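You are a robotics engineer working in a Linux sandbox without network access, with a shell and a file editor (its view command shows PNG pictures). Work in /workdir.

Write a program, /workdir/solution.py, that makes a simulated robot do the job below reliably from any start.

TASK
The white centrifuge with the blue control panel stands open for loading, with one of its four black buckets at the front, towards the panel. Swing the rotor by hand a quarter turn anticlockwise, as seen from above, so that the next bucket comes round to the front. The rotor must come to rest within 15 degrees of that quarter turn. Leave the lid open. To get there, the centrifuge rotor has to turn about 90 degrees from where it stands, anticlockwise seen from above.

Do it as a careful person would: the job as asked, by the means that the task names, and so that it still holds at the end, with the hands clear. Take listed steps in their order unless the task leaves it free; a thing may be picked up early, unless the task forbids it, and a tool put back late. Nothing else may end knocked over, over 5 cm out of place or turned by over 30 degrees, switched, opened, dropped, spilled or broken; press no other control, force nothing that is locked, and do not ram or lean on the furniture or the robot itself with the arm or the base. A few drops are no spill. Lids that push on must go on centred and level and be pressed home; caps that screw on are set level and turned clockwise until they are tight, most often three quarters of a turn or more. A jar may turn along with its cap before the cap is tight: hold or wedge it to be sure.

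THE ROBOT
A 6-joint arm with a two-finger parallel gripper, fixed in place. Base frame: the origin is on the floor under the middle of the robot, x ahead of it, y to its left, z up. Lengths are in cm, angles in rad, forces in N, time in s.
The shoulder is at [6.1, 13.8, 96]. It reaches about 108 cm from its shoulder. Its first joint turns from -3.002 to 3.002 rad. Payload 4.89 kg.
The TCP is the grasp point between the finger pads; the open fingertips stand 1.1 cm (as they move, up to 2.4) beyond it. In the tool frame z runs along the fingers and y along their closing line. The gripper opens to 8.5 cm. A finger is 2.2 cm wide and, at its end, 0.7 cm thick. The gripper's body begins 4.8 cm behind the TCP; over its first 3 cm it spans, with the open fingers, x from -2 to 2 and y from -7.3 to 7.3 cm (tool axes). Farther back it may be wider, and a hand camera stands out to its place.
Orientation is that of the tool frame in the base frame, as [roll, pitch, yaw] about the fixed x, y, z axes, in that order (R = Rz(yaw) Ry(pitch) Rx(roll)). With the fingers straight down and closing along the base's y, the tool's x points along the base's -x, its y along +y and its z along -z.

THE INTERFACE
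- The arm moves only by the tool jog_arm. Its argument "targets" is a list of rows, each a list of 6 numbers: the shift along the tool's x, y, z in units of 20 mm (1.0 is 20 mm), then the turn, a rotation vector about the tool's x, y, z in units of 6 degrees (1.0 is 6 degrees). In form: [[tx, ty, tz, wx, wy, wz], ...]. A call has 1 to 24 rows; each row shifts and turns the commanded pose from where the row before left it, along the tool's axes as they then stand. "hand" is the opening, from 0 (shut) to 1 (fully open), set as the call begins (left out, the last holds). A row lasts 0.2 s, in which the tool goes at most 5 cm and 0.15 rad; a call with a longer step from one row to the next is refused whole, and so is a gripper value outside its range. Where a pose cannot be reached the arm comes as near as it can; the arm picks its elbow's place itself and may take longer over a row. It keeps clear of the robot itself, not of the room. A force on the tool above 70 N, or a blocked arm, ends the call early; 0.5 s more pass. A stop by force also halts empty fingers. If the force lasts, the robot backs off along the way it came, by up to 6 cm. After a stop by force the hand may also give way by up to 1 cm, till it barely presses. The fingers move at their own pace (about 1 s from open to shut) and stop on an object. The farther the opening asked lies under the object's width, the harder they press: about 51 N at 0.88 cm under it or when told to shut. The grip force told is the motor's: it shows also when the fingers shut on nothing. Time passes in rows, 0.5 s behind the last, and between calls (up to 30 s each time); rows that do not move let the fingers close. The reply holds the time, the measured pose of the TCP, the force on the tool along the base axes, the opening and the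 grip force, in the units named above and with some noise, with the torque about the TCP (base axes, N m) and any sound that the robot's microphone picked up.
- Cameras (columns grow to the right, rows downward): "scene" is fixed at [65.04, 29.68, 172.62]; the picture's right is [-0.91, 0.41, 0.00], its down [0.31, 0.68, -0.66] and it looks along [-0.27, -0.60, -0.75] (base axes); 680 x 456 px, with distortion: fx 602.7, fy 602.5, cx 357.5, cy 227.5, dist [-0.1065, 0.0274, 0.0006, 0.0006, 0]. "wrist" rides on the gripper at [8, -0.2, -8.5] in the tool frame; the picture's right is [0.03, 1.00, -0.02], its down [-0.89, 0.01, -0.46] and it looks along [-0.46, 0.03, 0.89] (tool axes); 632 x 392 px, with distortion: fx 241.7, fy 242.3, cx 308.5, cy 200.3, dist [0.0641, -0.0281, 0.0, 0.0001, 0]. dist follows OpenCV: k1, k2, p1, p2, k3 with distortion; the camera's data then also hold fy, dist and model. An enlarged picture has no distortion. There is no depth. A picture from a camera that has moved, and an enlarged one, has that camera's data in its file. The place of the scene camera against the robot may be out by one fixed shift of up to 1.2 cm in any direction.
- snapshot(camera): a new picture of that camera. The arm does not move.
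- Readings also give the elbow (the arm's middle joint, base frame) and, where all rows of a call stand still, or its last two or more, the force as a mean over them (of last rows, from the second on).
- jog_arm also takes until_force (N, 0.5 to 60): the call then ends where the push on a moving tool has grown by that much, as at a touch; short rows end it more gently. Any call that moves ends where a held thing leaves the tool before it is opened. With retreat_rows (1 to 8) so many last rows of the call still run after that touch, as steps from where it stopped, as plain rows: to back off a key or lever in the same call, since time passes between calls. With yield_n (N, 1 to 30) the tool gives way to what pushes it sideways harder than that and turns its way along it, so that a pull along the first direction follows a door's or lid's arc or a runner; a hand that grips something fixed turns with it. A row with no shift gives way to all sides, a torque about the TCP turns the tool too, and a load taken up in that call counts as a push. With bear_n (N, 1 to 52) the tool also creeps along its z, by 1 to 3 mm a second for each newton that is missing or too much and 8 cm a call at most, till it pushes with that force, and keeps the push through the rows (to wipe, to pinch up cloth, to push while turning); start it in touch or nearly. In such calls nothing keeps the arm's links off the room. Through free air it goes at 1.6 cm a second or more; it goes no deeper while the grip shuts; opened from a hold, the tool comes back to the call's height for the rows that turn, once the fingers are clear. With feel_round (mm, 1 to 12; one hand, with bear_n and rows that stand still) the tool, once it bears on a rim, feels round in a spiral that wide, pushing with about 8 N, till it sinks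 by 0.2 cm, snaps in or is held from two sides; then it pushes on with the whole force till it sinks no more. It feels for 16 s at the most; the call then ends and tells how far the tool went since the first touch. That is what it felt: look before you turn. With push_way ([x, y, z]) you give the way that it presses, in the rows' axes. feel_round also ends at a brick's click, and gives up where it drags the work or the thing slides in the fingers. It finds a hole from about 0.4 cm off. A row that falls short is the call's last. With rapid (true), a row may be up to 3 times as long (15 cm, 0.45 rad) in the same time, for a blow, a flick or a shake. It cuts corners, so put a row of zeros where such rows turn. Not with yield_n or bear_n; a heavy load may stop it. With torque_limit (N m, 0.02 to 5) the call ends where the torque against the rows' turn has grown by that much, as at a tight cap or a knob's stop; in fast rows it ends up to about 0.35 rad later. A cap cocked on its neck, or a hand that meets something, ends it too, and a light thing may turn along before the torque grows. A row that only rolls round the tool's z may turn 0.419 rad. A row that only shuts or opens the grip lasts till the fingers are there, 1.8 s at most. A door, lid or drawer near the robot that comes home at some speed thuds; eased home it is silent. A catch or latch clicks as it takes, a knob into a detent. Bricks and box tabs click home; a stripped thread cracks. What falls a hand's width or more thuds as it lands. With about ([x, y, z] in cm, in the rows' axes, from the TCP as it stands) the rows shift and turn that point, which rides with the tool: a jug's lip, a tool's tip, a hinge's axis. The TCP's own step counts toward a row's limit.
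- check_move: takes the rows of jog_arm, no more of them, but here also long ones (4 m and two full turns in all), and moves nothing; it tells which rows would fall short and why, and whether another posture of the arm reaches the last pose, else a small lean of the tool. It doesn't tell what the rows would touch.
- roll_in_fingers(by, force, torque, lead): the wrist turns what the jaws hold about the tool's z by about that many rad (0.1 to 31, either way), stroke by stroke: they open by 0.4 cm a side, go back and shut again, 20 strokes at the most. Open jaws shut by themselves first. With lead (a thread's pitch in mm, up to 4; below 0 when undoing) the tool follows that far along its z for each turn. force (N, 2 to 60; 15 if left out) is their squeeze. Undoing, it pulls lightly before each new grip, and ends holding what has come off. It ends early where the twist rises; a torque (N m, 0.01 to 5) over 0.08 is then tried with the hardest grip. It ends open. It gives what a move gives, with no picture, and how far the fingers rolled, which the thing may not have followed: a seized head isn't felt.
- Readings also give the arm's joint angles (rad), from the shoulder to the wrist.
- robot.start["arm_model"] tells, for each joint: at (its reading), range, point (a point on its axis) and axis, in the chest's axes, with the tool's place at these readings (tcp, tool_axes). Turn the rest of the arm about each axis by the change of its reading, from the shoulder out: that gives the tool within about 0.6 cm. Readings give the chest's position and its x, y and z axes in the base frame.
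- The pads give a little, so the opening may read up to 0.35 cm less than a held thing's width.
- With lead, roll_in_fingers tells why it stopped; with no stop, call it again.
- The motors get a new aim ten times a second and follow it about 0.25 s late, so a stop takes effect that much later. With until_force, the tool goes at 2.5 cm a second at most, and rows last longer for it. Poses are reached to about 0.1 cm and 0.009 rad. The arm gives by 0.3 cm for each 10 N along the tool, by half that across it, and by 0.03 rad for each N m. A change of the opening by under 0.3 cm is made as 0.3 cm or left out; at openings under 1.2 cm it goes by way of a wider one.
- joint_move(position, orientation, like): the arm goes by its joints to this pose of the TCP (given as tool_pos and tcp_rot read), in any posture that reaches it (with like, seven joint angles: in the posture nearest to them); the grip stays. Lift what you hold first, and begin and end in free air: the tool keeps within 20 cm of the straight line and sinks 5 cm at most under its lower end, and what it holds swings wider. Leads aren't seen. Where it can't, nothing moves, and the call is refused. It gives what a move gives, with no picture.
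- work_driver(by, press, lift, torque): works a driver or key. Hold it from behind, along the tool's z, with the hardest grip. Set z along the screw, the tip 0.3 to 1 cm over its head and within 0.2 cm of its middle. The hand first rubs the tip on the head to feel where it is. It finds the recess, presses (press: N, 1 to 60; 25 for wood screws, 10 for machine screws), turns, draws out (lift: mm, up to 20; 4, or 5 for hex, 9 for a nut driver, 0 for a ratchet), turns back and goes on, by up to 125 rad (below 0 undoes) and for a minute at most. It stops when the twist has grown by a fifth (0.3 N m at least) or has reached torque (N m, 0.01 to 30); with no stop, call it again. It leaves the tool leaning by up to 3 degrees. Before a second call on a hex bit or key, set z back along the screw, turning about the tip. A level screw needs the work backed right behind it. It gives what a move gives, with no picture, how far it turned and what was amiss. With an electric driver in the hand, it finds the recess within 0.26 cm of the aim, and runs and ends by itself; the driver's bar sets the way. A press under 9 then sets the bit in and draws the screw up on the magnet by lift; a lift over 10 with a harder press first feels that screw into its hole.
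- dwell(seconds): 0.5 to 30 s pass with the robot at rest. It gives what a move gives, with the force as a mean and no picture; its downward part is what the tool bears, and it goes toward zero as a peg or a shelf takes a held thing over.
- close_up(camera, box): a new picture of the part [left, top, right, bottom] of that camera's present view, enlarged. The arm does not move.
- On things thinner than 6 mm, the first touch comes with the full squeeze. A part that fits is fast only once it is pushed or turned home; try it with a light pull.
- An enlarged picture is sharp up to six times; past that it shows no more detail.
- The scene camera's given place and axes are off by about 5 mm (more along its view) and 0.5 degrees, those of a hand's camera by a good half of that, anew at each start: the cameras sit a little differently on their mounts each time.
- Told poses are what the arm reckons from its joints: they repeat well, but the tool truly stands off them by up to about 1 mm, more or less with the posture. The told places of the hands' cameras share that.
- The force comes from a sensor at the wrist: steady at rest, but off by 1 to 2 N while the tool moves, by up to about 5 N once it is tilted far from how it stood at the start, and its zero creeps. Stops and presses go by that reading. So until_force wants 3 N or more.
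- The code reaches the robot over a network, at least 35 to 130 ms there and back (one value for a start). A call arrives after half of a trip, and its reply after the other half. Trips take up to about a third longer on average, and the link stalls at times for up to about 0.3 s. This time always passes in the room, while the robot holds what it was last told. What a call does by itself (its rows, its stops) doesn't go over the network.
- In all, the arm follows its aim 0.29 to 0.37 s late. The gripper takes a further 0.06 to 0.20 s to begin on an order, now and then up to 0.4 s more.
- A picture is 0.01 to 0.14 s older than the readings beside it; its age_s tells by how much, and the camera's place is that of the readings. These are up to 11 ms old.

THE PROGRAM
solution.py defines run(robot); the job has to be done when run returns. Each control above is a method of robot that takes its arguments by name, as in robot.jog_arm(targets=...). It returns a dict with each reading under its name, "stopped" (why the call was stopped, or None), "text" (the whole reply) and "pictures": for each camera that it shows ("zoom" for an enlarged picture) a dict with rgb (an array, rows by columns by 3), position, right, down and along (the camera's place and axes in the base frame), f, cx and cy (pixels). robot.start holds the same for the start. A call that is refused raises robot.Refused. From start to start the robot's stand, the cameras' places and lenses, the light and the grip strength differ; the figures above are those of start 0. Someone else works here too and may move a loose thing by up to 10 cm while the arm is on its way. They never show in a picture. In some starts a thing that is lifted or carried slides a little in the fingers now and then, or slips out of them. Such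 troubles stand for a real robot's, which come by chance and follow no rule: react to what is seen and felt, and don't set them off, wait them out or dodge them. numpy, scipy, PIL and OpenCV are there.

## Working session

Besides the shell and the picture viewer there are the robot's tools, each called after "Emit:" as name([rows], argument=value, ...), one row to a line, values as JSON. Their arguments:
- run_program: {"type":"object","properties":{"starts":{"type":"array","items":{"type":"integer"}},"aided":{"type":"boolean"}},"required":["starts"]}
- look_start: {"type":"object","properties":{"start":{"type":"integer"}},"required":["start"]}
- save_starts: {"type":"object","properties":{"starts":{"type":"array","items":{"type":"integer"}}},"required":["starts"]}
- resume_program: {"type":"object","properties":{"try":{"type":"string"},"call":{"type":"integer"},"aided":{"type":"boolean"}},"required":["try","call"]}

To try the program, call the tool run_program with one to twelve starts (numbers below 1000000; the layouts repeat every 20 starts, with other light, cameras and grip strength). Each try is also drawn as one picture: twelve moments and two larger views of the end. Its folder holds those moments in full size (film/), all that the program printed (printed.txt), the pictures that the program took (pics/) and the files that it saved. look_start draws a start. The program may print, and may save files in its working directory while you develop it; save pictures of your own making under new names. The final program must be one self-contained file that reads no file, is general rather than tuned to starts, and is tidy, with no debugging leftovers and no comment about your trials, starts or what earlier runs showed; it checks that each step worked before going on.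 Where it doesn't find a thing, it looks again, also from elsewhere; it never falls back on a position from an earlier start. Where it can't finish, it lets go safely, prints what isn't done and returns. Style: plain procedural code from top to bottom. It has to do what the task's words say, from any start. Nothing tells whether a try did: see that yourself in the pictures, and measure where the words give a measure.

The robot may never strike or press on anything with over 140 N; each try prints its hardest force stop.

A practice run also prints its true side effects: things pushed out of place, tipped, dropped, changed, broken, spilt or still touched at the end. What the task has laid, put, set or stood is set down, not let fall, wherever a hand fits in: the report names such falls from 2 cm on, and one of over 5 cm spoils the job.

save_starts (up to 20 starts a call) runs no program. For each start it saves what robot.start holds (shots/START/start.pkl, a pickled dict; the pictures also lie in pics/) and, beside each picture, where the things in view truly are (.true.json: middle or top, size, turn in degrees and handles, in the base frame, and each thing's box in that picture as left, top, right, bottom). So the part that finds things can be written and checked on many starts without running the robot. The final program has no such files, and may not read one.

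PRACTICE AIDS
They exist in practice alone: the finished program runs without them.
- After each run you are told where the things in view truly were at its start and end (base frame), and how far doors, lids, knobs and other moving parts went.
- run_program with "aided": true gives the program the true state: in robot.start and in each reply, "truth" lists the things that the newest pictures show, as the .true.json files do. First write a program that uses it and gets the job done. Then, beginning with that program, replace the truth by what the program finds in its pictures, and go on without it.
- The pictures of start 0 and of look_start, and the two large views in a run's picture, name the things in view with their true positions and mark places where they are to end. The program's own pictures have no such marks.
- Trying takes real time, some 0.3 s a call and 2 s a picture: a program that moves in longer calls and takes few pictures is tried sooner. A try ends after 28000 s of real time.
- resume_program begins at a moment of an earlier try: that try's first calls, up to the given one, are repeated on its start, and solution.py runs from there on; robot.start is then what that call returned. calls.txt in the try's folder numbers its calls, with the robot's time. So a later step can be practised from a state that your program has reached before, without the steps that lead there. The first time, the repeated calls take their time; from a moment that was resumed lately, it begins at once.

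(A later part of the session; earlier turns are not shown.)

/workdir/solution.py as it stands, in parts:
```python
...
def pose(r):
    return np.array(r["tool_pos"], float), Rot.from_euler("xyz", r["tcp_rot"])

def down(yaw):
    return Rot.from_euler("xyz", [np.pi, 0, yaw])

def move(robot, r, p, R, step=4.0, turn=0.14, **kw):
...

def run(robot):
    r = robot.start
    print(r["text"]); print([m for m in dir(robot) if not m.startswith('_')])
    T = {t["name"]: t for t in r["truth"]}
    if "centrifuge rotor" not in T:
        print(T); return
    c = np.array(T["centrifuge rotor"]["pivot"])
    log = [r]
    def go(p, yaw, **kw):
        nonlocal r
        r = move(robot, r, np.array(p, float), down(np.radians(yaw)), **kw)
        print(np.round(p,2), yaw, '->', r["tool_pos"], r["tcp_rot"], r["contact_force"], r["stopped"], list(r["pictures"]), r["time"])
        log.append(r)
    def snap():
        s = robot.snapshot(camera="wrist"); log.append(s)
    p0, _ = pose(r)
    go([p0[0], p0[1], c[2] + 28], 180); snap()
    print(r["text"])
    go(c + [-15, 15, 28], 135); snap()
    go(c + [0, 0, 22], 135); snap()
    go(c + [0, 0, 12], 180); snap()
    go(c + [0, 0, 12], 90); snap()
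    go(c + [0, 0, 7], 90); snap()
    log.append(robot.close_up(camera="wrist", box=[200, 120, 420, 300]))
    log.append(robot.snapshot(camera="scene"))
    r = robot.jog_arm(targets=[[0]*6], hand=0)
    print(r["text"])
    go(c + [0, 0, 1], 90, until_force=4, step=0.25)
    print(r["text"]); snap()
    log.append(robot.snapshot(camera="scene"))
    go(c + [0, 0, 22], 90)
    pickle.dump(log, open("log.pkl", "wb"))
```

Emit:
run_program(starts=[0,6,17], aided=true)

```text
start 0: the program ran to its end; ended at 18 s after 19 calls; force stops 0; side effects: none; picture: runs/005_start0/film.png
truly, at the start (base frame, cm): centrifuge rotor middle [58.4, -31.4, 105.9], turned to -0.0 degrees (shut 0.0, open 360.0); centrifuge time dial middle [49.3, -1.6, 108.2], turned to 0.0 degrees (shut 0.0, open 120.0); centrifuge start key middle [30.6, -21.1, 107.9], slid to -0.0 (shut 0.0, open 0.3); centrifuge stop key middle [26.9, -24.8, 107.9], slid to -0.0 (shut 0.0, open 0.3)
truly, at the end (base frame, cm): centrifuge rotor middle [58.4, -31.4, 105.9], turned to 0.0 degrees (shut 0.0, open 360.0); centrifuge middle [55.2, -28.2, 106.4], turned -135.0 degrees; centrifuge lid middle [74.1, -47.0, 139.7], turned to 88.0 degrees (shut 0.0, open 88.0); centrifuge start key middle [30.6, -21.1, 107.9], slid to -0.0 (shut 0.0, open 0.3); centrifuge time dial middle [49.3, -1.6, 108.2], turned to 0.0 degrees (shut 0.0, open 120.0); centrifuge stop key middle [26.9, -24.8, 107.9], slid to -0.0 (shut 0.0, open 0.3)
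truly, parts that move: centrifuge rotor turns from 0 (shut) to 360 (open) degrees: -0 at the start, -0 to -0 on the way, 0 at the end; centrifuge time dial turns from 0 (shut) to 120 (open) degrees: 0 at the start, 0 to 0 on the way, 0 at the end; centrifuge start key slides from 0 (shut) to 3 (open) mm: -0 at the start, -0 to -0 on the way, -0 at the end; centrifuge stop key slides from 0 (shut) to 3 (open) mm: -0 at the start, -0 to -0 on the way, -0 at the end; centrifuge lid turns from 0 (shut) to 88 (open) degrees: 88 at the start, 88 to 88 on the way, 88 at the end
1, -0.0, 95.99]
chest axes: [[1.0, 0.0, 0.0], [0.0, 1.0, 0.0], [0.0, 0.0, 1.0]]
['Refused', 'start']
[ 42.34  13.25 133.6 ] 180 -> [42.27, 13.26, 133.57] [3.142, 0.002, 3.141] [0.3, -1.0, -0.4] None [] 1.1
time: 1.1
tool_pos: [42.27, 13.26, 133.57]
tcp_rot: [3.142, 0.002, 3.141]
contact_force: [0.3, -1.0, -0.4]
moment: [0.13, 0.05, -0.02]
grip_width: 8.52
finger_force: 0.0
joint angles: [-0.003, -0.18, 0.0, 1.216, 1.038, 1.571, -0.003]
elbow: [-1.6, 0.69, 137.8]
joints allow a turn about the tool's z of: [2.967, -2.967]
chest position: [-0.01, -0.0, 95.99]
chest axes: [[1.0, 0.0, 0.0], [0.0, 1.0, 0.0], [0.0, 0.0, 1.0]]
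[ 43.4 -16.4 133.6] 135 -> [43.47, -16.43, 133.52] [3.14, 0.002, 2.356] [0.0, -0.3, 0.0] None [] 3.7
[ 58.4 -31.4 127.6] 135 -> [58.43, -31.4, 127.58] [-3.14, -0.005, 2.356] [0.8, -0.4, -0.1] None [] 5.6
[ 58.4 -31.4 117.6] 180 -> [58.41, -31.33, 117.67] [3.138, 0.0, -3.138] [0.0, -1.1, 0.5] None [] 7.6
[ 58.4 -31.4 117.6] 90 -> [58.38, -31.42, 117.53] [3.14, 0.002, 1.569] [0.1, -0.6, -0.1] None [] 10.7
[ 58.4 -31.4 112.6] 90 -> [58.38, -31.46, 112.6] [3.14, 0.0, 1.571] [-0.2, -0.5, 0.2] None [] 11.8
time: 14.1
tool_pos: [58.38, -31.46, 112.61]
tcp_rot: [3.14, 0.002, 1.571]
contact_force: [-0.2, -0.6, 0.1]
mean force: [-0.11, -0.34, 0.08]
moment: [0.09, -0.03, 0.02]
grip_width: 0.0
finger_force: 41.1
joint angles: [-0.763, 0.246, 0.0, 1.335, 1.583, 1.569, 0.808]
elbow: [14.0, -6.72, 137.18]
joints allow a turn about the tool's z of: [2.094, -3.84]
chest position: [-0.01, -0.0, 95.99]
chest axes: [[1.0, 0.0, 0.0], [0.0, 1.0, 0.0], [0.0, 0.0, 1.0]]
[ 58.4 -31.4 106.6] 90 -> [58.39, -31.46, 111.72] [3.14, 0.0, 1.571] [0.4, -0.3, 0.2] stopped in row 7: the force on the tool changed by as much as was asked; the commanded pose now lies on the row's line, as far along as the tool got [] 16.1
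time: 16.1
tool_pos: [58.39, -31.46, 111.72]
tcp_rot: [3.14, 0.0, 1.571]
contact_force: [0.4, -0.3, 0.2]
moment: [-0.01, 0.04, 0.01]
grip_width: 0.0
finger_force: 41.2
joint angles: [-0.763, 0.248, 0.0, 1.358, 1.607, 1.569, 0.808]
elbow: [14.0, -6.72, 137.18]
joints allow a turn about the tool's z of: [2.094, -3.84]
chest position: [-0.01, -0.0, 95.99]
chest axes: [[1.0, 0.0, 0.0], [0.0, 1.0, 0.0], [0.0, 0.0, 1.0]]
stopped in row 7: the force on the tool changed by as much as was asked; the commanded pose now lies on the row's line, as far along as the tool got
[ 58.4 -31.4 127.6] 90 -> [58.41, -31.3, 127.55] [-3.14, 0.002, 1.571] [0.2, 0.0, -0.4] None [] 17.7

start 6: the program ran to its end; ended at 20 s after 19 calls; force stops 0; side effects: none; picture: runs/005_start6/film.png
truly, at the start (base frame, cm): centrifuge rotor middle [61.4, -28.2, 92.0], turned to -0.0 degrees (shut 0.0, open 360.0); centrifuge time dial middle [50.9, -2.6, 94.0], turned to 0.0 degrees (shut 0.0, open 120.0); centrifuge middle [58.3, -25.6, 92.4], turned -129.0 degrees; centrifuge lid middle [76.6, -40.6, 121.9], turned to 88.0 degrees (shut 0.0, open 88.0)
truly, at the end (base frame, cm): centrifuge rotor middle [61.4, -28.2, 92.0], turned to -0.0 degrees (shut 0.0, open 360.0); centrifuge lid middle [76.6, -40.6, 121.9], turned to 88.0 degrees (shut 0.0, open 88.0); centrifuge middle [58.3, -25.6, 92.4], turned -129.0 degrees; centrifuge time dial middle [50.9, -2.6, 94.0], turned to 0.0 degrees (shut 0.0, open 120.0)
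truly, parts that move: centrifuge rotor turns from 0 (shut) to 360 (open) degrees: -0 at the start, -0 to -0 on the way, -0 at the end; centrifuge time dial turns from 0 (shut) to 120 (open) degrees: 0 at the start, 0 to 0 on the way, 0 at the end; centrifuge lid turns from 0 (shut) to 88 (open) degrees: 88 at the start, 88 to 88 on the way, 88 at the end; centrifuge start key slides from 0 (shut) to 2 (open) mm: -0 at the start, -0 to -0 on the way, -0 at the end; centrifuge stop key slides from 0 (shut) to 2 (open) mm: -0 at the start, -0 to -0 on the way, -0 at the end
96.02]
chest axes: [[1.0, 0.0, 0.0], [0.0, 1.0, 0.0], [0.0, 0.0, 1.0]]
['Refused', 'start']
[ 63.21  -0.5  119.7 ] 180 -> [63.21, -0.49, 119.7] [3.142, 0.001, -3.141] [-0.1, -0.1, -0.1] None [] 1.2
time: 1.2
tool_pos: [63.21, -0.49, 119.7]
tcp_rot: [3.142, 0.001, -3.141]
contact_force: [-0.1, -0.1, -0.1]
moment: [0.03, -0.04, -0.04]
grip_width: 8.51
finger_force: 0.1
joint angles: [-0.244, 0.162, 0.0, 1.257, 1.421, 1.571, -0.244]
elbow: [12.81, -0.99, 137.89]
joints allow a turn about the tool's z of: [3.316, -2.793]
chest position: [-0.0, -0.02, 96.02]
chest axes: [[1.0, 0.0, 0.0], [0.0, 1.0, 0.0], [0.0, 0.0, 1.0]]
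[ 46.4 -13.2 119.7] 135 -> [46.38, -13.22, 119.7] [3.14, -0.002, 2.358] [0.4, 0.0, 0.0] None [] 3.4
[ 61.4 -28.2 113.7] 135 -> [61.39, -28.22, 113.67] [-3.138, -0.002, 2.358] [-0.3, 0.0, -0.1] None [] 5.6
[ 61.4 -28.2 103.7] 180 -> [61.39, -28.23, 103.75] [-3.138, 0.005, 3.135] [0.2, 0.1, 0.5] None [] 7.8
[ 61.4 -28.2 103.7] 90 -> [61.37, -28.19, 103.74] [-3.141, -0.003, 1.569] [-0.2, -0.5, 0.2] None [] 11.2
[ 61.4 -28.2  98.7] 90 -> [61.39, -28.24, 98.71] [-3.14, 0.0, 1.571] [0.5, -0.3, 0.3] None [] 12.7
time: 15.3
tool_pos: [61.4, -28.24, 98.69]
tcp_rot: [-3.14, 0.002, 1.571]
contact_force: [0.4, -0.3, 0.2]
mean force: [0.51, -0.32, 0.24]
moment: [0.03, 0.03, 0.02]
grip_width: 0.0
finger_force: 55.5
joint angles: [-0.688, 0.332, 0.0, 1.585, 1.918, 1.573, 0.883]
elbow: [17.09, -8.21, 136.2]
joints allow a turn about the tool's z of: [2.094, -3.84]
chest position: [-0.0, -0.02, 96.02]
chest axes: [[1.0, 0.0, 0.0], [0.0, 1.0, 0.0], [0.0, 0.0, 1.0]]
[ 61.4 -28.2  92.7] 90 -> [61.4, -28.25, 97.34] [-3.14, 0.002, 1.571] [0.6, -0.4, 0.8] stopped in row 8: the force on the tool changed by as much as was asked; the commanded pose now lies on the row's line, as far along as the tool got [] 17.7
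time: 17.7
tool_pos: [61.4, -28.25, 97.34]
tcp_rot: [-3.14, 0.002, 1.571]
contact_force: [0.6, -0.4, 0.8]
moment: [0.03, 0.03, -0.01]
grip_width: 0.0
finger_force: 58.8
joint angles: [-0.688, 0.344, 0.0, 1.606, 1.95, 1.573, 0.883]
elbow: [17.5, -8.5, 135.99]
joints allow a turn about the tool's z of: [2.094, -3.84]
chest position: [-0.0, -0.02, 96.02]
chest axes: [[1.0, 0.0, 0.0], [0.0, 1.0, 0.0], [0.0, 0.0, 1.0]]
stopped in row 8: the force on the tool changed by as much as was asked; the commanded pose now lies on the row's line, as far along as the tool got
[ 61.4 -28.2 113.7] 90 -> [61.39, -28.23, 113.64] [-3.142, 0.004, 1.571] [0.0, 0.0, -0.1] None [] 19.8

start 17: the program ran to its end; ended at 0 s after 0 calls; force stops 0; side effects: none; picture: runs/005_start17/film.png
truly, at the start (base frame, cm): centrifuge stop key middle [20.9, -29.3, 92.9], slid to -0.0 (shut 0.0, open 0.2); water bath heat dial middle [16.2, -59.5, 87.0], turned to 0.0 degrees (shut 0.0, open 170.0); centrifuge start key middle [24.2, -26.0, 92.9], slid to -0.0 (shut 0.0, open 0.2); tube cap middle [-3.0, -64.0, 92.0], turned -134.0 degrees; water bath power switch middle [13.1, -63.0, 86.7], turned to -11.0 degrees (shut -11.0, open 11.0); tube cap middle [-2.9, -68.7, 92.0], turned -134.0 degrees; sample tube middle [-3.0, -64.0, 87.2], turned -134.0 degrees; tube cap middle [-7.7, -68.8, 92.0], turned -134.0 degrees; sample tube middle [-2.9, -68.7, 87.2], turned -134.0 degrees; sample tube middle [-7.7, -68.8, 87.2], turned -134.0 degrees; tube cap middle [-7.6, -73.6, 92.0], turned -134.0 degrees; orange tube rack middle [-5.3, -68.8, 84.5], turned -134.0 degrees; centrifuge lid middle [48.4, -35.0, 103.1], turned to -0.0 degrees (shut 0.0, open 88.0); sample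 tube middle [-7.6, -73.6, 87.2], turned -134.0 degrees; water bath middle [29.9, -68.7, 88.8], turned -134.0 degrees; vortex mixer power switch middle [5.6, -81.2, 88.2], turned to -11.0 degrees (shut -11.0, open 11.0)
truly, at the end (base frame, cm): centrifuge stop key middle [20.9, -29.3, 92.9], slid to -0.0 (shut 0.0, open 0.2); water bath heat dial middle [16.2, -59.5, 87.0], turned to 0.0 degrees (shut 0.0, open 170.0); centrifuge start key middle [24.2, -26.0, 92.9], slid to -0.0 (shut 0.0, open 0.2); tube cap middle [-3.0, -64.0, 92.0], turned -134.0 degrees; water bath power switch middle [13.1, -63.0, 86.7], turned to -11.0 degrees (shut -11.0, open 11.0); tube cap middle [-2.9, -68.7, 92.0], turned -134.0 degrees; sample tube middle [-3.0, -64.0, 87.2], turned -134.0 degrees; tube cap middle [-7.7, -68.8, 92.0], turned -134.0 degrees; sample tube middle [-2.9, -68.7, 87.2], turned -134.0 degrees; sample tube middle [-7.7, -68.8, 87.2], turned -134.0 degrees; tube cap middle [-7.6, -73.6, 92.0], turned -134.0 degrees; orange tube rack middle [-5.3, -68.8, 84.5], turned -134.0 degrees; centrifuge lid middle [48.4, -35.0, 103.1], turned to -0.0 degrees (shut 0.0, open 88.0); sample tube middle [-7.6, -73.6, 87.2], turned -134.0 degrees; water bath middle [29.9, -68.7, 88.8], turned -134.0 degrees; vortex mixer power switch middle [5.6, -81.2, 88.2], turned to -11.0 degrees (shut -11.0, open 11.0)
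truly, parts that move: centrifuge stop key slides from 0 (shut) to 2 (open) mm: -0 at the start, -0 to -0 on the way, -0 at the end; water bath heat dial turns from 0 (shut) to 170 (open) degrees: 0 at the start, 0 to 0 on the way, 0 at the end; centrifuge start key slides from 0 (shut) to 2 (open) mm: -0 at the start, -0 to -0 on the way, -0 at the end; water bath power switch turns from -11 (shut) to 11 (open) degrees: -11 at the start, -11 to -11 on the way, -11 at the end; centrifuge lid turns from 0 (shut) to 88 (open) degrees: -0 at the start, -0 to -0 on the way, -0 at the end; vortex mixer power switch turns from -11 (shut) to 11 (open) degrees: -11 at the start, -11 to -11 on the way, -11 at the end
time: 0.0
tool_pos: [9.4, -44.44, 110.97]
tcp_rot: [3.14, 0.0, 3.142]
contact_force: [0.0, 0.0, 0.0]
moment: [0.0, 0.0, 0.0]
grip_width: 8.51
finger_force: 0.1
joint angles: [-1.799, -0.155, 0.0, 1.798, 1.641, 1.571, -1.799]
elbow: [8.2, 6.19, 137.99]
chest position: [-0.02, 0.01, 96.01]
chest axes: [[1.0, 0.0, 0.0], [0.0, 1.0, 0.0], [0.0, 0.0, 1.0]]
head pan, tilt: [-0.49, 0.829]
['Refused', 'start']
{'centrifuge stop key': {'name': 'centrifuge stop key', 'centre': [20.9, -29.3, 92.9], 'handles': [[20.8, -29.2, 93.1]], 'moves': 'slides', 'axis': [0.57, -0.56, -0.6], 'now': -0.0, 'shut_open': [0.0, 0.2]}, 'water bath heat dial': {'name': 'water bath heat dial', 'centre': [16.2, -59.5, 87.0], 'handles': [[16.1, -59.3, 87.4]], 'moves': 'turns', 'axis': [0.36, -0.34, -0.87], 'pivot': [16.5, -59.8, 86.3], 'now': 0.0, 'shut_open': [0.0, 170.0]}, 'centrifuge start key': {'name': 'centrifuge start key', 'centre': [24.2, -26.0, 92.9], 'handles': [[24.0, -25.9, 93.1]], 'moves': 'slides', 'axis': [0.57, -0.56, -0.6], 'now': -0.0, 'shut_open': [0.0, 0.2]}, 'tube cap': {'name':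 'tube cap', 'centre': [-7.6, -73.6, 92.0], 'size': [2.1, 2.1, 1.1], 'yaw': -134.0, 'tilt': 0, 'foot_top_z': [91.5, 92.6]}, 'water bath power switch': {'name': 'water bath power switch', 'centre': [13.1, -63.0, 86.7], 'handles': [[13.0, -62.8, 87.0]], 'moves': 'turns', 'axis': [0.69, 0.72, 0.0], 'pivot': [13.2, -63.0, 86.6], 'now': -11.0, 'shut_open': [-11.0, 11.0]}, 'sample tube': {'name': 'sample tube', 'centre': [-7.6, -73.6, 87.2], 'size': [1.4, 1.4, 10.4], 'yaw': -134.0, 'tilt': 0, 'foot_top_z': [82.0, 92.4]}, 'orange tube rack': {'name': 'orange tube rack', 'centre': [-5.3, -68.8, 84.5], 'size': [14.2, 6.7, 5.7], 'yaw': -134.0, 'tilt': 0, 'foot_top_z': [81.6, 87.3]}, 'centrifuge lid': {'name': 'centrifuge lid', 'centre': [48.4, -35.0, 103.1], 'handles': [[34.1, -20.8, 103.5]], 'moves': 'turns', 'axis': [0.71, 0.71, 0.0], 'pivot': [61.9, -48.4, 101.8], 'now': -0.0, 'shut_open': [0.0, 88.0]}, 'water bath': {'name': 'water bath', 'centre': [29.9, -68.7, 88.8], 'size': [19.5, 38.1, 14.4], 'yaw': -134.0, 'tilt': 0, 'foot_top_z': [81.6, 96.0]}, 'vortex mixer power switch': {'name': 'vortex mixer power switch', 'centre': [5.6, -81.2, 88.2], 'handles': [[5.4, -81.0, 88.3]], 'moves': 'turns', 'axis': [0.69, 0.72, 0.0], 'pivot': [5.7, -81.3, 88.1], 'now': -11.0, 'shut_open': [-11.0, 11.0]}}
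```

```bash
cd /workdir; ls runs/005_start0 runs/005_start0/pics; cat > lsheet.py <<'E'
import pickle,numpy as np,sys
from PIL import Image, ImageDraw
ims=[]
for f in sys.argv[1:]:
    for k,r in enumerate(pickle.load(open(f,'rb'))[1:]):
        for c,p in r['pictures'].items(): ims.append((f'{k+1} {c}',p['rgb']))
W=Image.new('RGB',(640*3,400*((len(ims)+2)//3)))
for j,(n,a) in enumerate(ims):
    im=Image.fromarray(a); print(n,im.size); im.thumbnail((640,400)); ImageDraw.Draw(im).text((5,5),n,fill='red')
    W.paste(im,(640*(j%3),400*(j//3)))
W.save('pics/sheet.png')
E
python3 lsheet.py runs/005_start0/log.pkl
```

```text
runs/005_start0:
calls.txt
film
film.png
log.pkl
pics
printed.txt
solution.py

runs/005_start0/pics:
000_scene.json
000_scene.png
000_wrist.json
000_wrist.png
002_wrist.json
002_wrist.png
004_wrist.json
004_wrist.png
007_wrist.json
007_wrist.png
009_wrist.json
009_wrist.png
012_wrist.json
012_wrist.png
014_wrist.json
014_wrist.png
015_zoom.json
015_zoom.png
016_scene.json
016_scene.png
019_wrist.json
019_wrist.png
020_scene.json
020_scene.png
2 wrist (632, 392)
4 wrist (632, 392)
6 wrist (632, 392)
8 wrist (632, 392)
10 wrist (632, 392)
12 wrist (632, 392)
13 zoom (632, 389)
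14 scene (680, 456)
16 wrist (632, 392)
17 scene (680, 456)
```

View /workdir/pics/sheet.png

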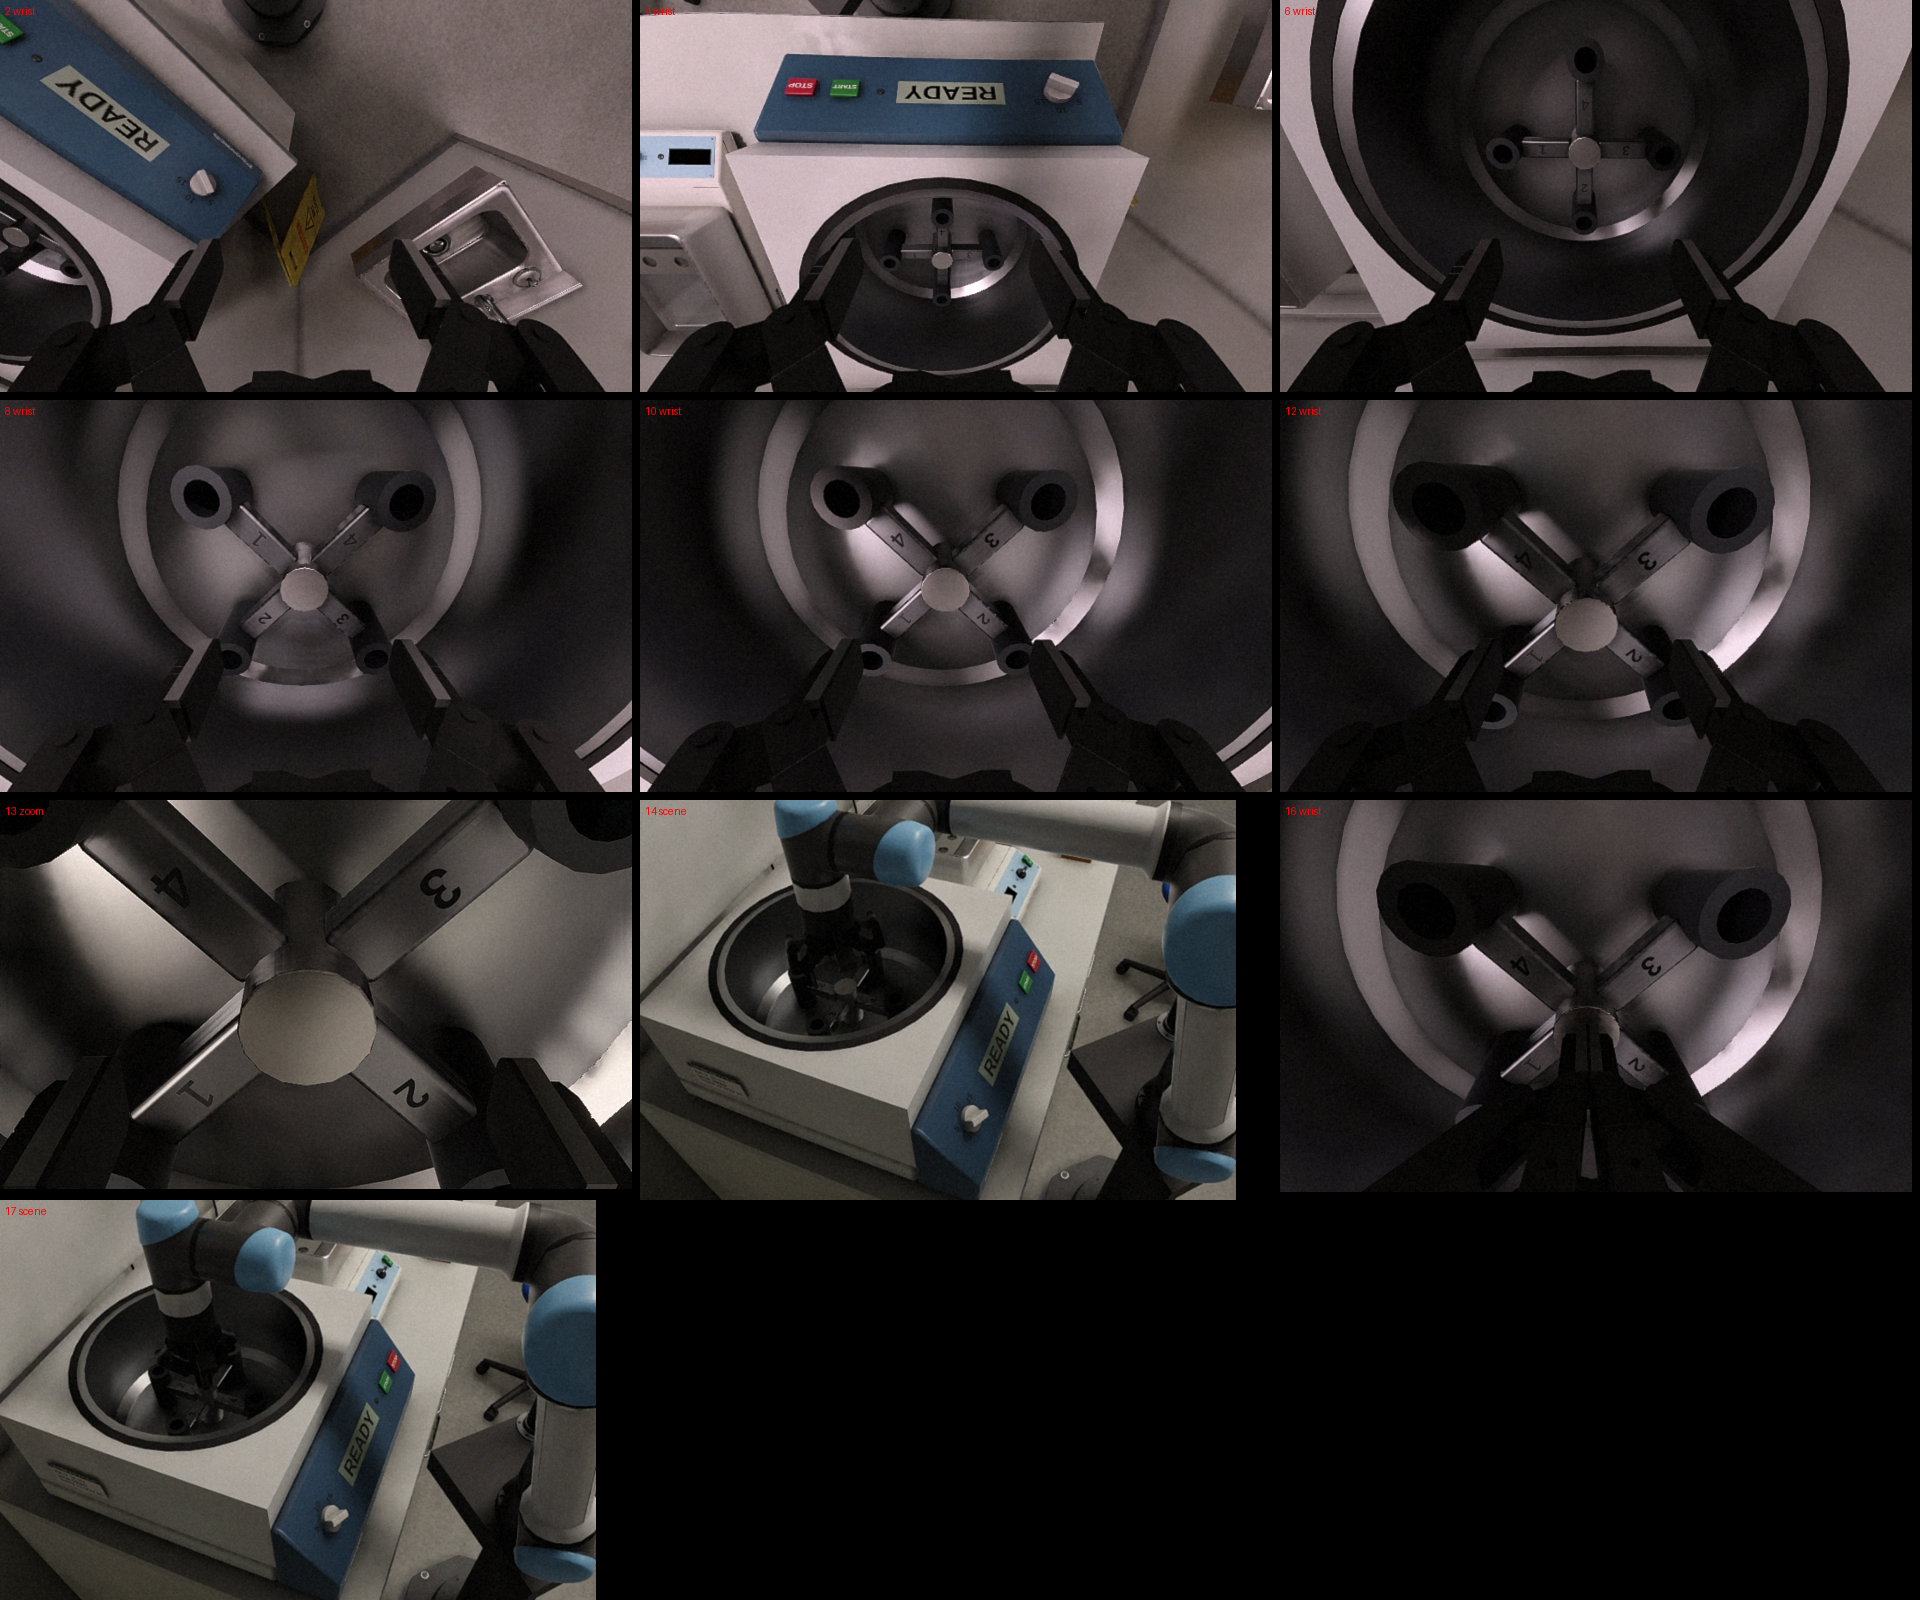

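View /workdir/runs/005_start0/film.png

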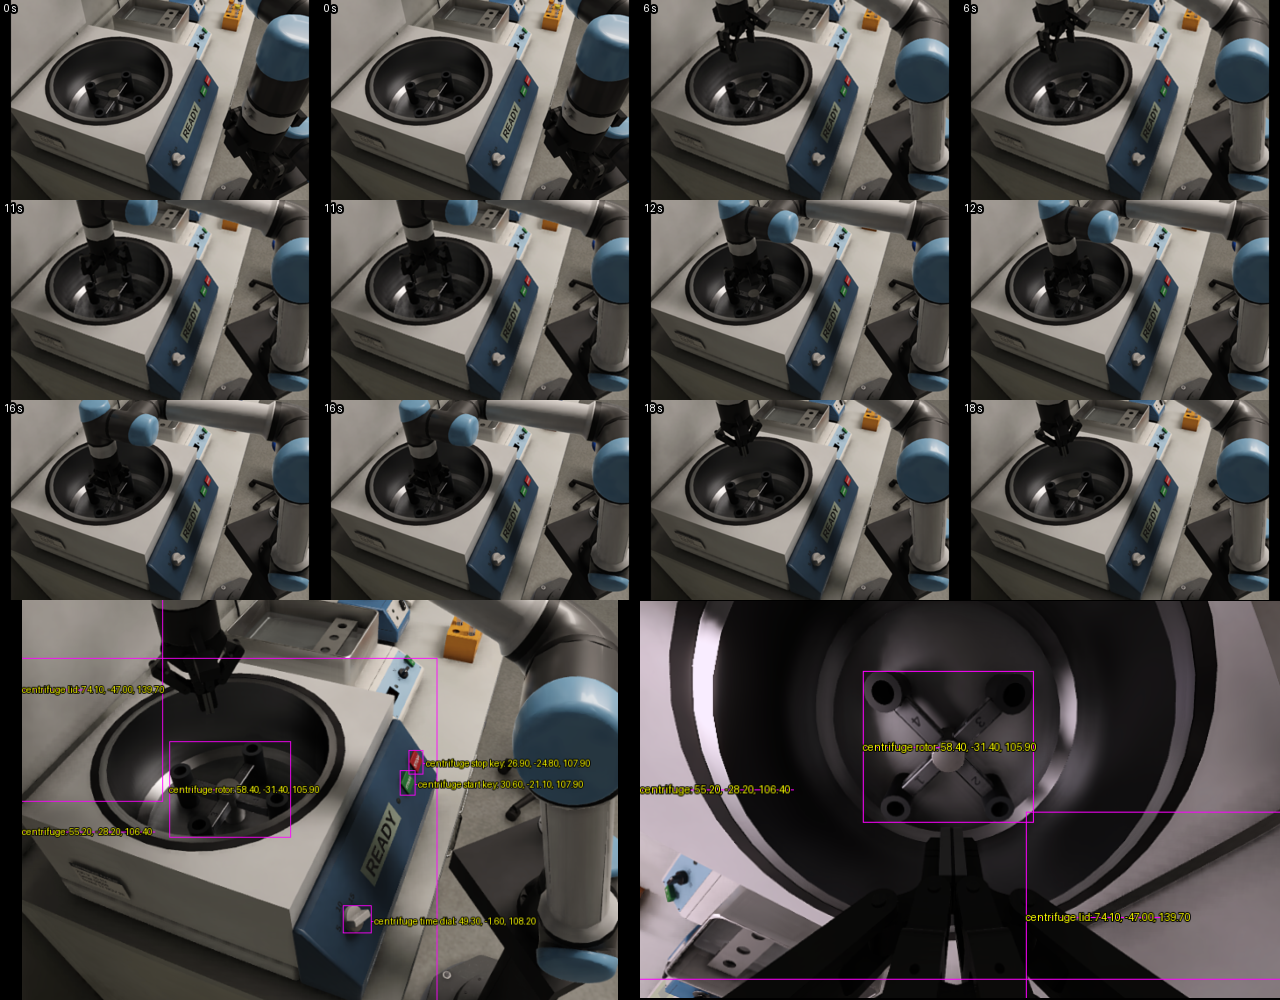

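```bash
cd /workdir; cat > geo.py <<'E'
import pickle,numpy as np,cv2,json
def project(cam,P):
    d=np.asarray(P,float)-cam['position']
    z=d@cam['along']; x=d@cam['right']/z; y=d@cam['down']/z
    k1,k2,p1,p2,k3=cam.get('dist',np.zeros(5))
    r2=x*x+y*y; g=1+r2*(k1+r2*(k2+r2*k3))
    u=x*g+2*p1*x*y+p2*(r2+2*x*x); v=y*g+p1*(r2+2*y*y)+2*p2*x*y
    return np.stack([cam['f']*u+cam['cx'],cam.get('fy',cam['f'])*v+cam['cy']],-1)
def ray(cam,uv):
    K=np.array([[cam['f'],0,cam['cx']],[0,cam.get('fy',cam['f']),cam['cy']],[0,0,1]])
    n=cv2.undistortPoints(np.array(uv,float).reshape(-1,1,2),K,np.array(cam.get('dist',np.zeros(5)),float)).reshape(-1,2)
    return n[:,:1]*cam['right']+n[:,1:]*cam['down']+cam['along']
def tri(obs):
    A=0;b=0
    for cam,uv in obs:
        d=ray(cam,uv)[0]; d/=np.linalg.norm(d); M=np.eye(3)-np.outer(d,d); A=A+M; b=b+M@cam['position']
    return np.linalg.solve(A,b)
def rect(cam,c,half,res):
    g=np.arange(-half,half+1e-6,res); X,Y=np.meshgrid(g,-g)
    uv=project(cam,np.stack([X+c[0],Y+c[1],X*0+c[2]],-1)).astype(np.float32)
    return cv2.remap(cam['rgb'],uv[...,0],uv[...,1],cv2.INTER_LINEAR)
def truth(i):
    T={}
    for c in ['scene','wrist']:
        for t in json.load(open(f'shots/{i}/pics/000_{c}.true.json'))['things']: T[t['name']]=t
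    return T
E
python3 -c "
from geo import *
from PIL import Image
L=pickle.load(open('runs/005_start0/log.pkl','rb'))
W=lambda k:L[k]['pictures']['wrist']
c=np.array([58.4,-31.4,105.6])
print('hub',tri([(W(4),(302,260)),(W(6),(304,153)),(W(8),(304,190)),(W(10),(305,190))])-c)
p=tri([(W(4),(302,218)),(W(6),(305.5,59)),(W(8),(407,100)),(W(10),(201,96))])-c;print('b4',p,np.hypot(*p[:2]))
p=tri([(W(6),(222,154)),(W(8),(201,96)),(W(10),(232,259))])-c;print('b1',p,np.hypot(*p[:2]))
p=tri([(W(6),(305,105)),(W(8),(349,141)),(W(10),(258,138))])-c;print('digit 4',p,np.hypot(*p[:2]))
ims=[rect(W(k),c+[0,0,3.7],12,0.04) for k in (6,8,10)]
ims2=[rect(k,[58.4,-31.4,118],24,0.08) for k in (W(4),W(6),L[0]['pictures']['scene'])]
a=np.vstack([np.hstack(ims),np.hstack(ims2)]); a=(255*(a/255)**0.6).astype(np.uint8)
Image.fromarray(a).save('pics/sheet.png')
print({k:v for k,v in L[13]['pictures']['zoom'].items() if k!='rgb'})
"
```

```text
hub [0.16308691 0.14834777 3.64020668]
b4 [-6.28253269  6.45670219  4.16506515] 9.008841222935096
b1 [-6.11348524 -6.47985711  3.85408048] 8.908605383064797
digit 4 [-3.32950831  3.54849026  2.28329336] 4.865943758094893
{'position': array([ 58.34, -23.68, 121.12]), 'right': array([0.9994, 0.0271, 0.0224]), 'down': array([ 0.0137, -0.8872,  0.4611]), 'along': array([ 0.0324, -0.4606, -0.887 ]), 'f': 528.5, 'cx': 312.7, 'cy': 173.9, 'age_s': 0.025}
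```

View /workdir/pics/sheet.png

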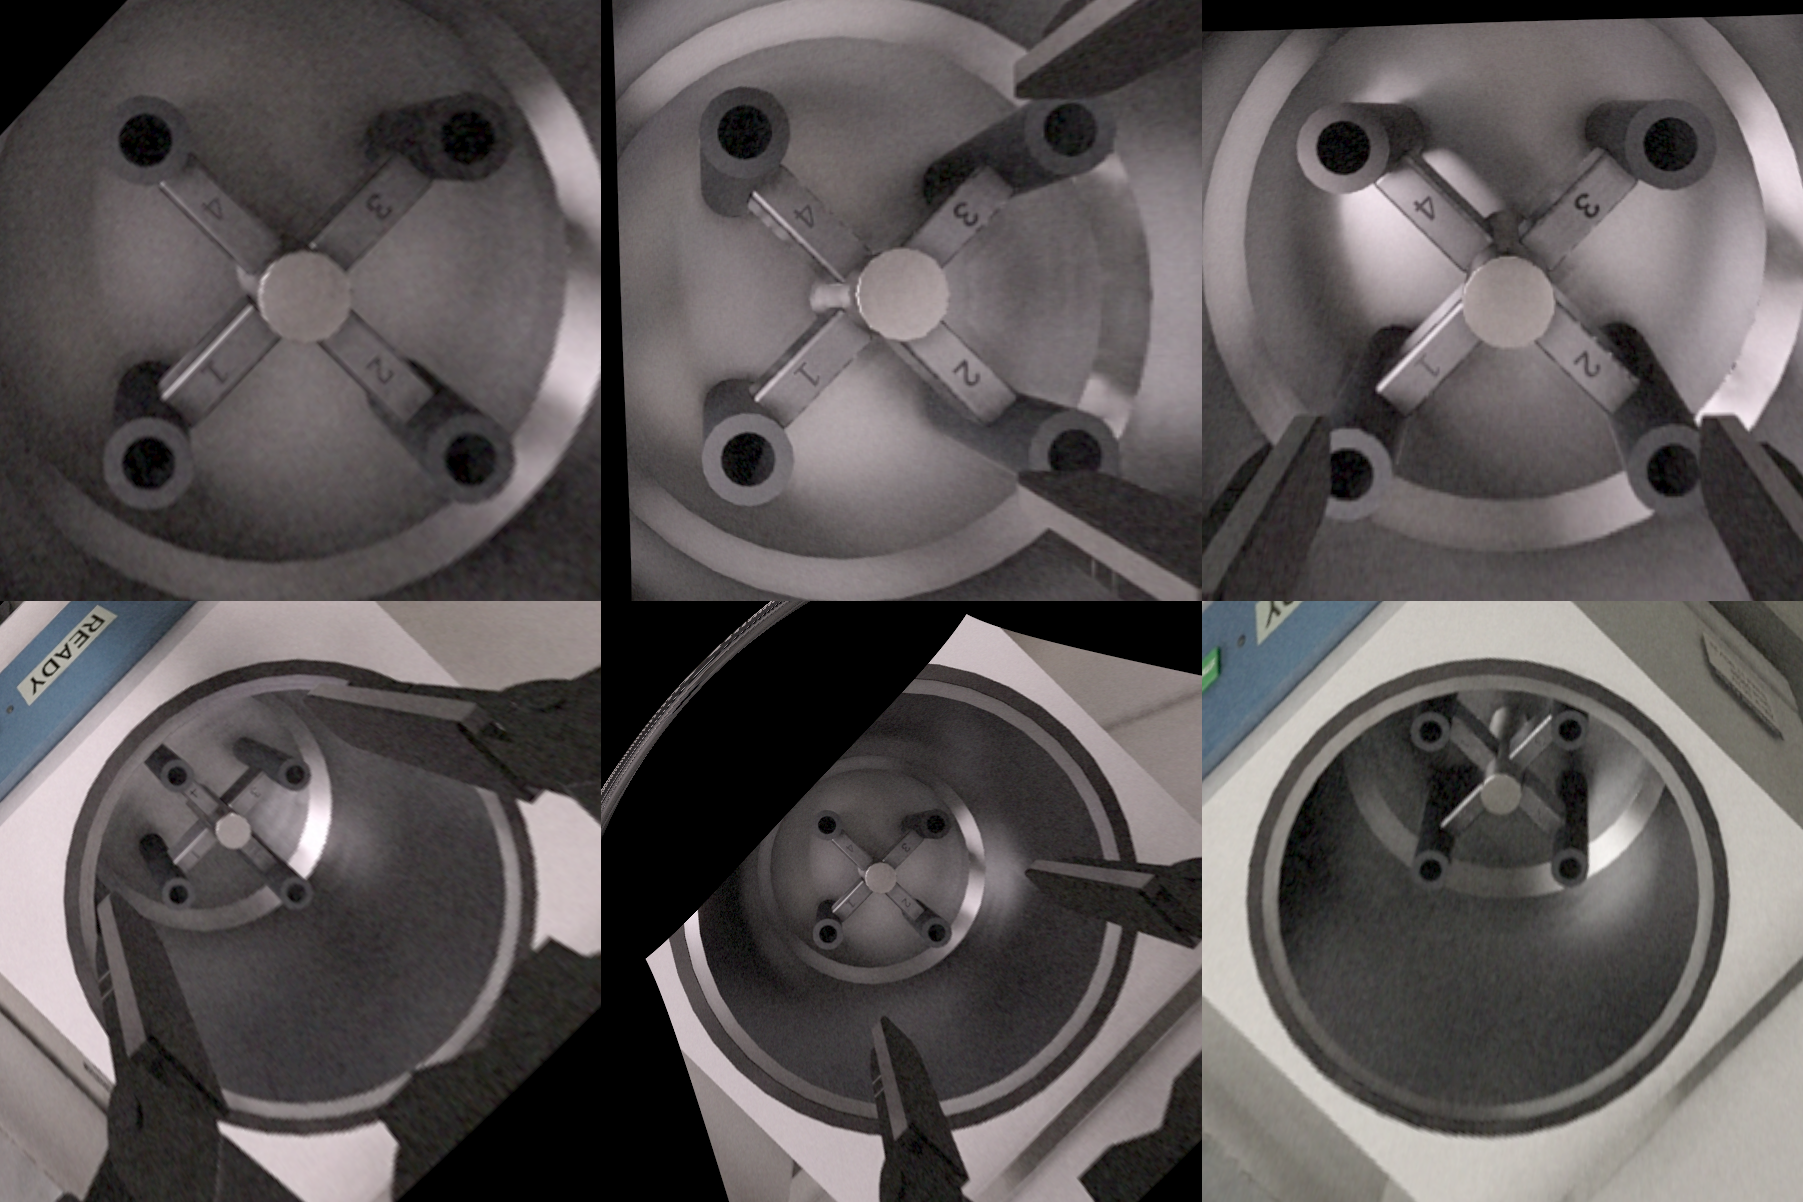

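```bash
cd /workdir; python3 - <<'E'
s=open('solution.py').read()
s=s[:s.index('def run')]
open('base_aid.txt','w').write(s)
s+='''
def run(robot):
    r = robot.start
    T = {t["name"]: t for t in r["truth"]}
    c = np.array(T["centrifuge rotor"]["pivot"])
    log = [r]
    def show(n): print(n, r["tool_pos"], round(np.degrees(r["tcp_rot"][2]),1), r["contact_force"], r["moment"], r["grip_width"], r["finger_force"], (r["stopped"] or "")[:60])
    def go(p, yaw, **kw):
        nonlocal r
        r = move(robot, r, np.array(p, float), down(np.radians(yaw)), **kw)
    def snap():
        s = robot.snapshot(camera="wrist"); log.append(s)
        T.update({t["name"]: t for t in s["truth"]})
        return T["centrifuge rotor"]["now"]
    def hand(w):
        nonlocal r
        r = robot.jog_arm(targets=[[0]*6]*3, hand=w/8.5)
    p0, _ = pose(r)
    go([p0[0], p0[1], max(p0[2], c[2] + 20)], 180)
    go(c + [-6, 6, 32], 135); snap()
    s = T["centrifuge"]["size"][0]/38.1; y = T["centrifuge"]["yaw"] + 225
    top = c + [0,0,3.2*s]
    for name, dz, off in [("pinch", 2.3-0.9*s, [0.15,0.15,0]), ("vee", 2.2-2.4*s, [0.15,0.15,0])]:
        go(top + [0,0,13], y, hand=0.8); print(name, snap())
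        g = top + [0,0,dz] + off
        go(g+[0,0,4], y)
        go(g, y, step=0.5, until_force=6); show("down")
        hand(2.8*s if name=="pinch" else 3.8); show("grip"); print(snap())
        for a in (30,60,90):
            go(g, y+a, turn=0.08); show(a)
        print(snap())
        hand(6.8); show("open")
        go(top + [0,0,13], y+90); print(snap())
    pickle.dump(log, open("log.pkl", "wb"))
'''
open('solution.py','w').write(s)
E
```

```text
(no output)
```

Emit:
run_program(starts=[2,6], aided=true)

```text
start 2: the program ran to its end; ended at 45 s after 29 calls; force stops 0; side effects: none; picture: runs/006_start2/film.png
truly, at the start (base frame, cm): centrifuge rotor middle [50.7, -48.8, 105.8], turned to -0.0 degrees (shut 0.0, open 360.0); centrifuge time dial middle [41.6, -19.1, 108.1], turned to 0.0 degrees (shut 0.0, open 120.0)
truly, at the end (base frame, cm): centrifuge rotor middle [50.7, -48.8, 105.8], turned to 179.9 degrees (shut 0.0, open 360.0); centrifuge middle [47.5, -45.6, 106.3], turned -135.0 degrees; centrifuge lid middle [66.5, -64.3, 139.5], turned to 88.0 degrees (shut 0.0, open 88.0); centrifuge start key middle [23.0, -38.5, 107.8], slid to -0.0 (shut 0.0, open 0.3); centrifuge time dial middle [41.6, -19.1, 108.1], turned to 0.0 degrees (shut 0.0, open 120.0)
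truly, parts that move: centrifuge rotor turns from 0 (shut) to 360 (open) degrees: -0 at the start, -0 to 179.9 on the way, 179.9 at the end; centrifuge time dial turns from 0 (shut) to 120 (open) degrees: 0 at the start, 0 to 0 on the way, 0 at the end; centrifuge lid turns from 0 (shut) to 88 (open) degrees: 88 at the start, 88 to 88 on the way, 88 at the end; centrifuge start key slides from 0 (shut) to 3 (open) mm: -0 at the start, -0 to -0 on the way, -0 at the end; centrifuge stop key slides from 0 (shut) to 3 (open) mm: -0 at the start, -0 to -0 on the way, -0 at the end
pinch -0.0
down [50.85, -48.62, 110.46] 89.7 [0.0, 0.0, 0.6] [0.01, 0.0, 0.0] 6.84 0.1 
grip [50.74, -48.64, 110.49] 89.6 [-2.3, 3.2, 1.2] [0.07, 0.07, -0.01] 3.8 31.0 
0.1
30 [50.66, -48.65, 110.47] 120.0 [-9.2, 2.5, 2.7] [0.33, -0.18, -0.02] 3.8 31.3 
60 [50.61, -48.71, 110.47] 150.0 [-14.4, 2.4, 4.8] [0.3, 0.16, -0.02] 3.8 31.4 
90 [50.59, -48.8, 110.46] 179.9 [-20.1, -0.3, 5.8] [0.23, 0.51, -0.01] 3.8 31.6 
90.5
open [50.59, -48.8, 110.46] 179.9 [0.5, -0.1, 0.3] [0.02, 0.07, 0.01] 6.88 0.0 
90.5
vee 90.5
down [50.88, -48.68, 108.61] 90.2 [-0.1, -0.3, 0.3] [0.05, -0.03, 0.0] 6.88 0.1 
grip [50.72, -48.8, 108.68] 90.2 [-4.3, -3.3, 1.4] [-0.05, 0.11, 0.01] 5.16 31.6 
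89.8
30 [50.72, -48.79, 108.68] 119.6 [-8.8, -5.0, 2.5] [0.08, 0.2, 0.0] 5.16 31.6 
60 [50.72, -48.79, 108.67] 150.0 [-11.8, -10.5, 3.2] [0.13, 0.13, -0.01] 5.16 32.1 
90 [50.73, -48.78, 108.67] -179.8 [-15.6, -11.7, 3.9] [-0.65, 0.02, 0.0] 5.16 31.4 
179.8
open [50.72, -48.79, 108.66] -179.8 [-0.1, -0.1, 0.4] [0.02, -0.02, 0.0] 6.84 0.0 
179.9

start 6: the program ran to its end; ended at 45 s after 29 calls; force stops 0; side effects: none; picture: runs/006_start6/film.png
truly, at the start (base frame, cm): centrifuge rotor middle [61.4, -28.2, 92.0], turned to -0.0 degrees (shut 0.0, open 360.0); centrifuge time dial middle [50.9, -2.6, 94.0], turned to 0.0 degrees (shut 0.0, open 120.0); centrifuge middle [58.3, -25.6, 92.4], turned -129.0 degrees; centrifuge lid middle [76.6, -40.6, 121.9], turned to 88.0 degrees (shut 0.0, open 88.0)
truly, at the end (base frame, cm): centrifuge rotor middle [61.4, -28.2, 92.0], turned to 180.3 degrees (shut 0.0, open 360.0); centrifuge middle [58.3, -25.6, 92.4], turned -129.0 degrees; centrifuge lid middle [76.6, -40.6, 121.9], turned to 88.0 degrees (shut 0.0, open 88.0); centrifuge time dial middle [50.9, -2.6, 94.0], turned to 0.0 degrees (shut 0.0, open 120.0); centrifuge cord middle [67.7, -65.8, 87.7]
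truly, parts that move: centrifuge rotor turns from 0 (shut) to 360 (open) degrees: -0 at the start, -0 to 180.3 on the way, 180.3 at the end; centrifuge time dial turns from 0 (shut) to 120 (open) degrees: 0 at the start, 0 to 0 on the way, 0 at the end; centrifuge lid turns from 0 (shut) to 88 (open) degrees: 88 at the start, 88 to 88 on the way, 88 at the end; centrifuge start key slides from 0 (shut) to 2 (open) mm: -0 at the start, -0 to -0 on the way, -0 at the end; centrifuge stop key slides from 0 (shut) to 2 (open) mm: -0 at the start, -0 to -0 on the way, -0 at the end
pinch -0.0
down [61.56, -28.0, 96.36] 95.8 [0.1, -0.3, 0.5] [0.05, 0.0, -0.01] 6.85 0.2 
grip [61.39, -28.04, 96.38] 95.7 [-5.3, -1.0, 0.2] [0.0, -0.23, -0.01] 3.36 35.4 
0.2
30 [61.33, -28.08, 96.39] 126.0 [-14.3, -0.1, 3.9] [0.21, -0.05, -0.05] 3.36 35.3 
60 [61.29, -28.13, 96.39] 155.9 [-21.4, -0.4, 6.5] [-0.62, 0.69, -0.01] 3.36 35.7 
90 [61.3, -28.17, 96.36] -173.7 [-30.6, -3.7, 9.0] [0.31, 0.68, -0.01] 3.36 35.5 
90.9
open [61.31, -28.17, 96.35] -173.7 [0.0, 0.1, 0.1] [-0.02, 0.02, 0.0] 6.85 0.1 
90.9
vee 90.9
down [61.55, -28.09, 94.67] 95.8 [0.0, -0.2, 0.4] [0.02, -0.04, 0.02] 6.85 0.0 
grip [61.4, -28.17, 94.7] 95.8 [-0.2, -1.9, 2.4] [-0.26, 2.04, 0.0] 4.83 66.0 
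90.1
30 [61.4, -28.17, 94.7] 126.1 [-11.0, -4.4, 3.3] [0.74, 0.72, -0.02] 4.83 66.1 
60 [61.41, -28.17, 94.7] 155.8 [-17.0, -6.3, 0.4] [-0.4, -0.07, 0.0] 4.83 66.0 
90 [61.4, -28.16, 94.7] -174.3 [-16.5, -10.8, 3.0] [0.36, 1.05, -0.01] 4.83 65.5 
180.2
open [61.4, -28.16, 94.7] -174.0 [-0.1, -0.1, -0.1] [0.0, -0.03, 0.01] 6.8 0.0 
180.3
```

Emit:
save_starts(starts=[35,36,38,39,40,41,42,43,44,45,46,47,48,49,50,51,52,53,54,55])

```text
shots/35: start.pkl, pics/000_scene.true.json, pics/000_wrist.true.json
shots/36: start.pkl, pics/000_scene.true.json, pics/000_wrist.true.json
shots/38: start.pkl, pics/000_scene.true.json, pics/000_wrist.true.json
shots/39: start.pkl, pics/000_scene.true.json, pics/000_wrist.true.json
shots/40: start.pkl, pics/000_scene.true.json, pics/000_wrist.true.json
shots/41: start.pkl, pics/000_scene.true.json, pics/000_wrist.true.json
shots/42: start.pkl, pics/000_scene.true.json, pics/000_wrist.true.json
shots/43: start.pkl, pics/000_scene.true.json, pics/000_wrist.true.json
shots/44: start.pkl, pics/000_scene.true.json, pics/000_wrist.true.json
shots/45: start.pkl, pics/000_scene.true.json, pics/000_wrist.true.json
shots/46: start.pkl, pics/000_scene.true.json, pics/000_wrist.true.json
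shots/47: start.pkl, pics/000_scene.true.json, pics/000_wrist.true.json
shots/48: start.pkl, pics/000_scene.true.json, pics/000_wrist.true.json
shots/49: start.pkl, pics/000_scene.true.json, pics/000_wrist.true.json
shots/50: start.pkl, pics/000_scene.true.json, pics/000_wrist.true.json
shots/51: start.pkl, pics/000_scene.true.json, pics/000_wrist.true.json
shots/52: start.pkl, pics/000_scene.true.json, pics/000_wrist.true.json
shots/53: start.pkl, pics/000_scene.true.json, pics/000_wrist.true.json
shots/54: start.pkl, pics/000_scene.true.json, pics/000_wrist.true.json
shots/55: start.pkl, pics/000_scene.true.json, pics/000_wrist.true.json
```

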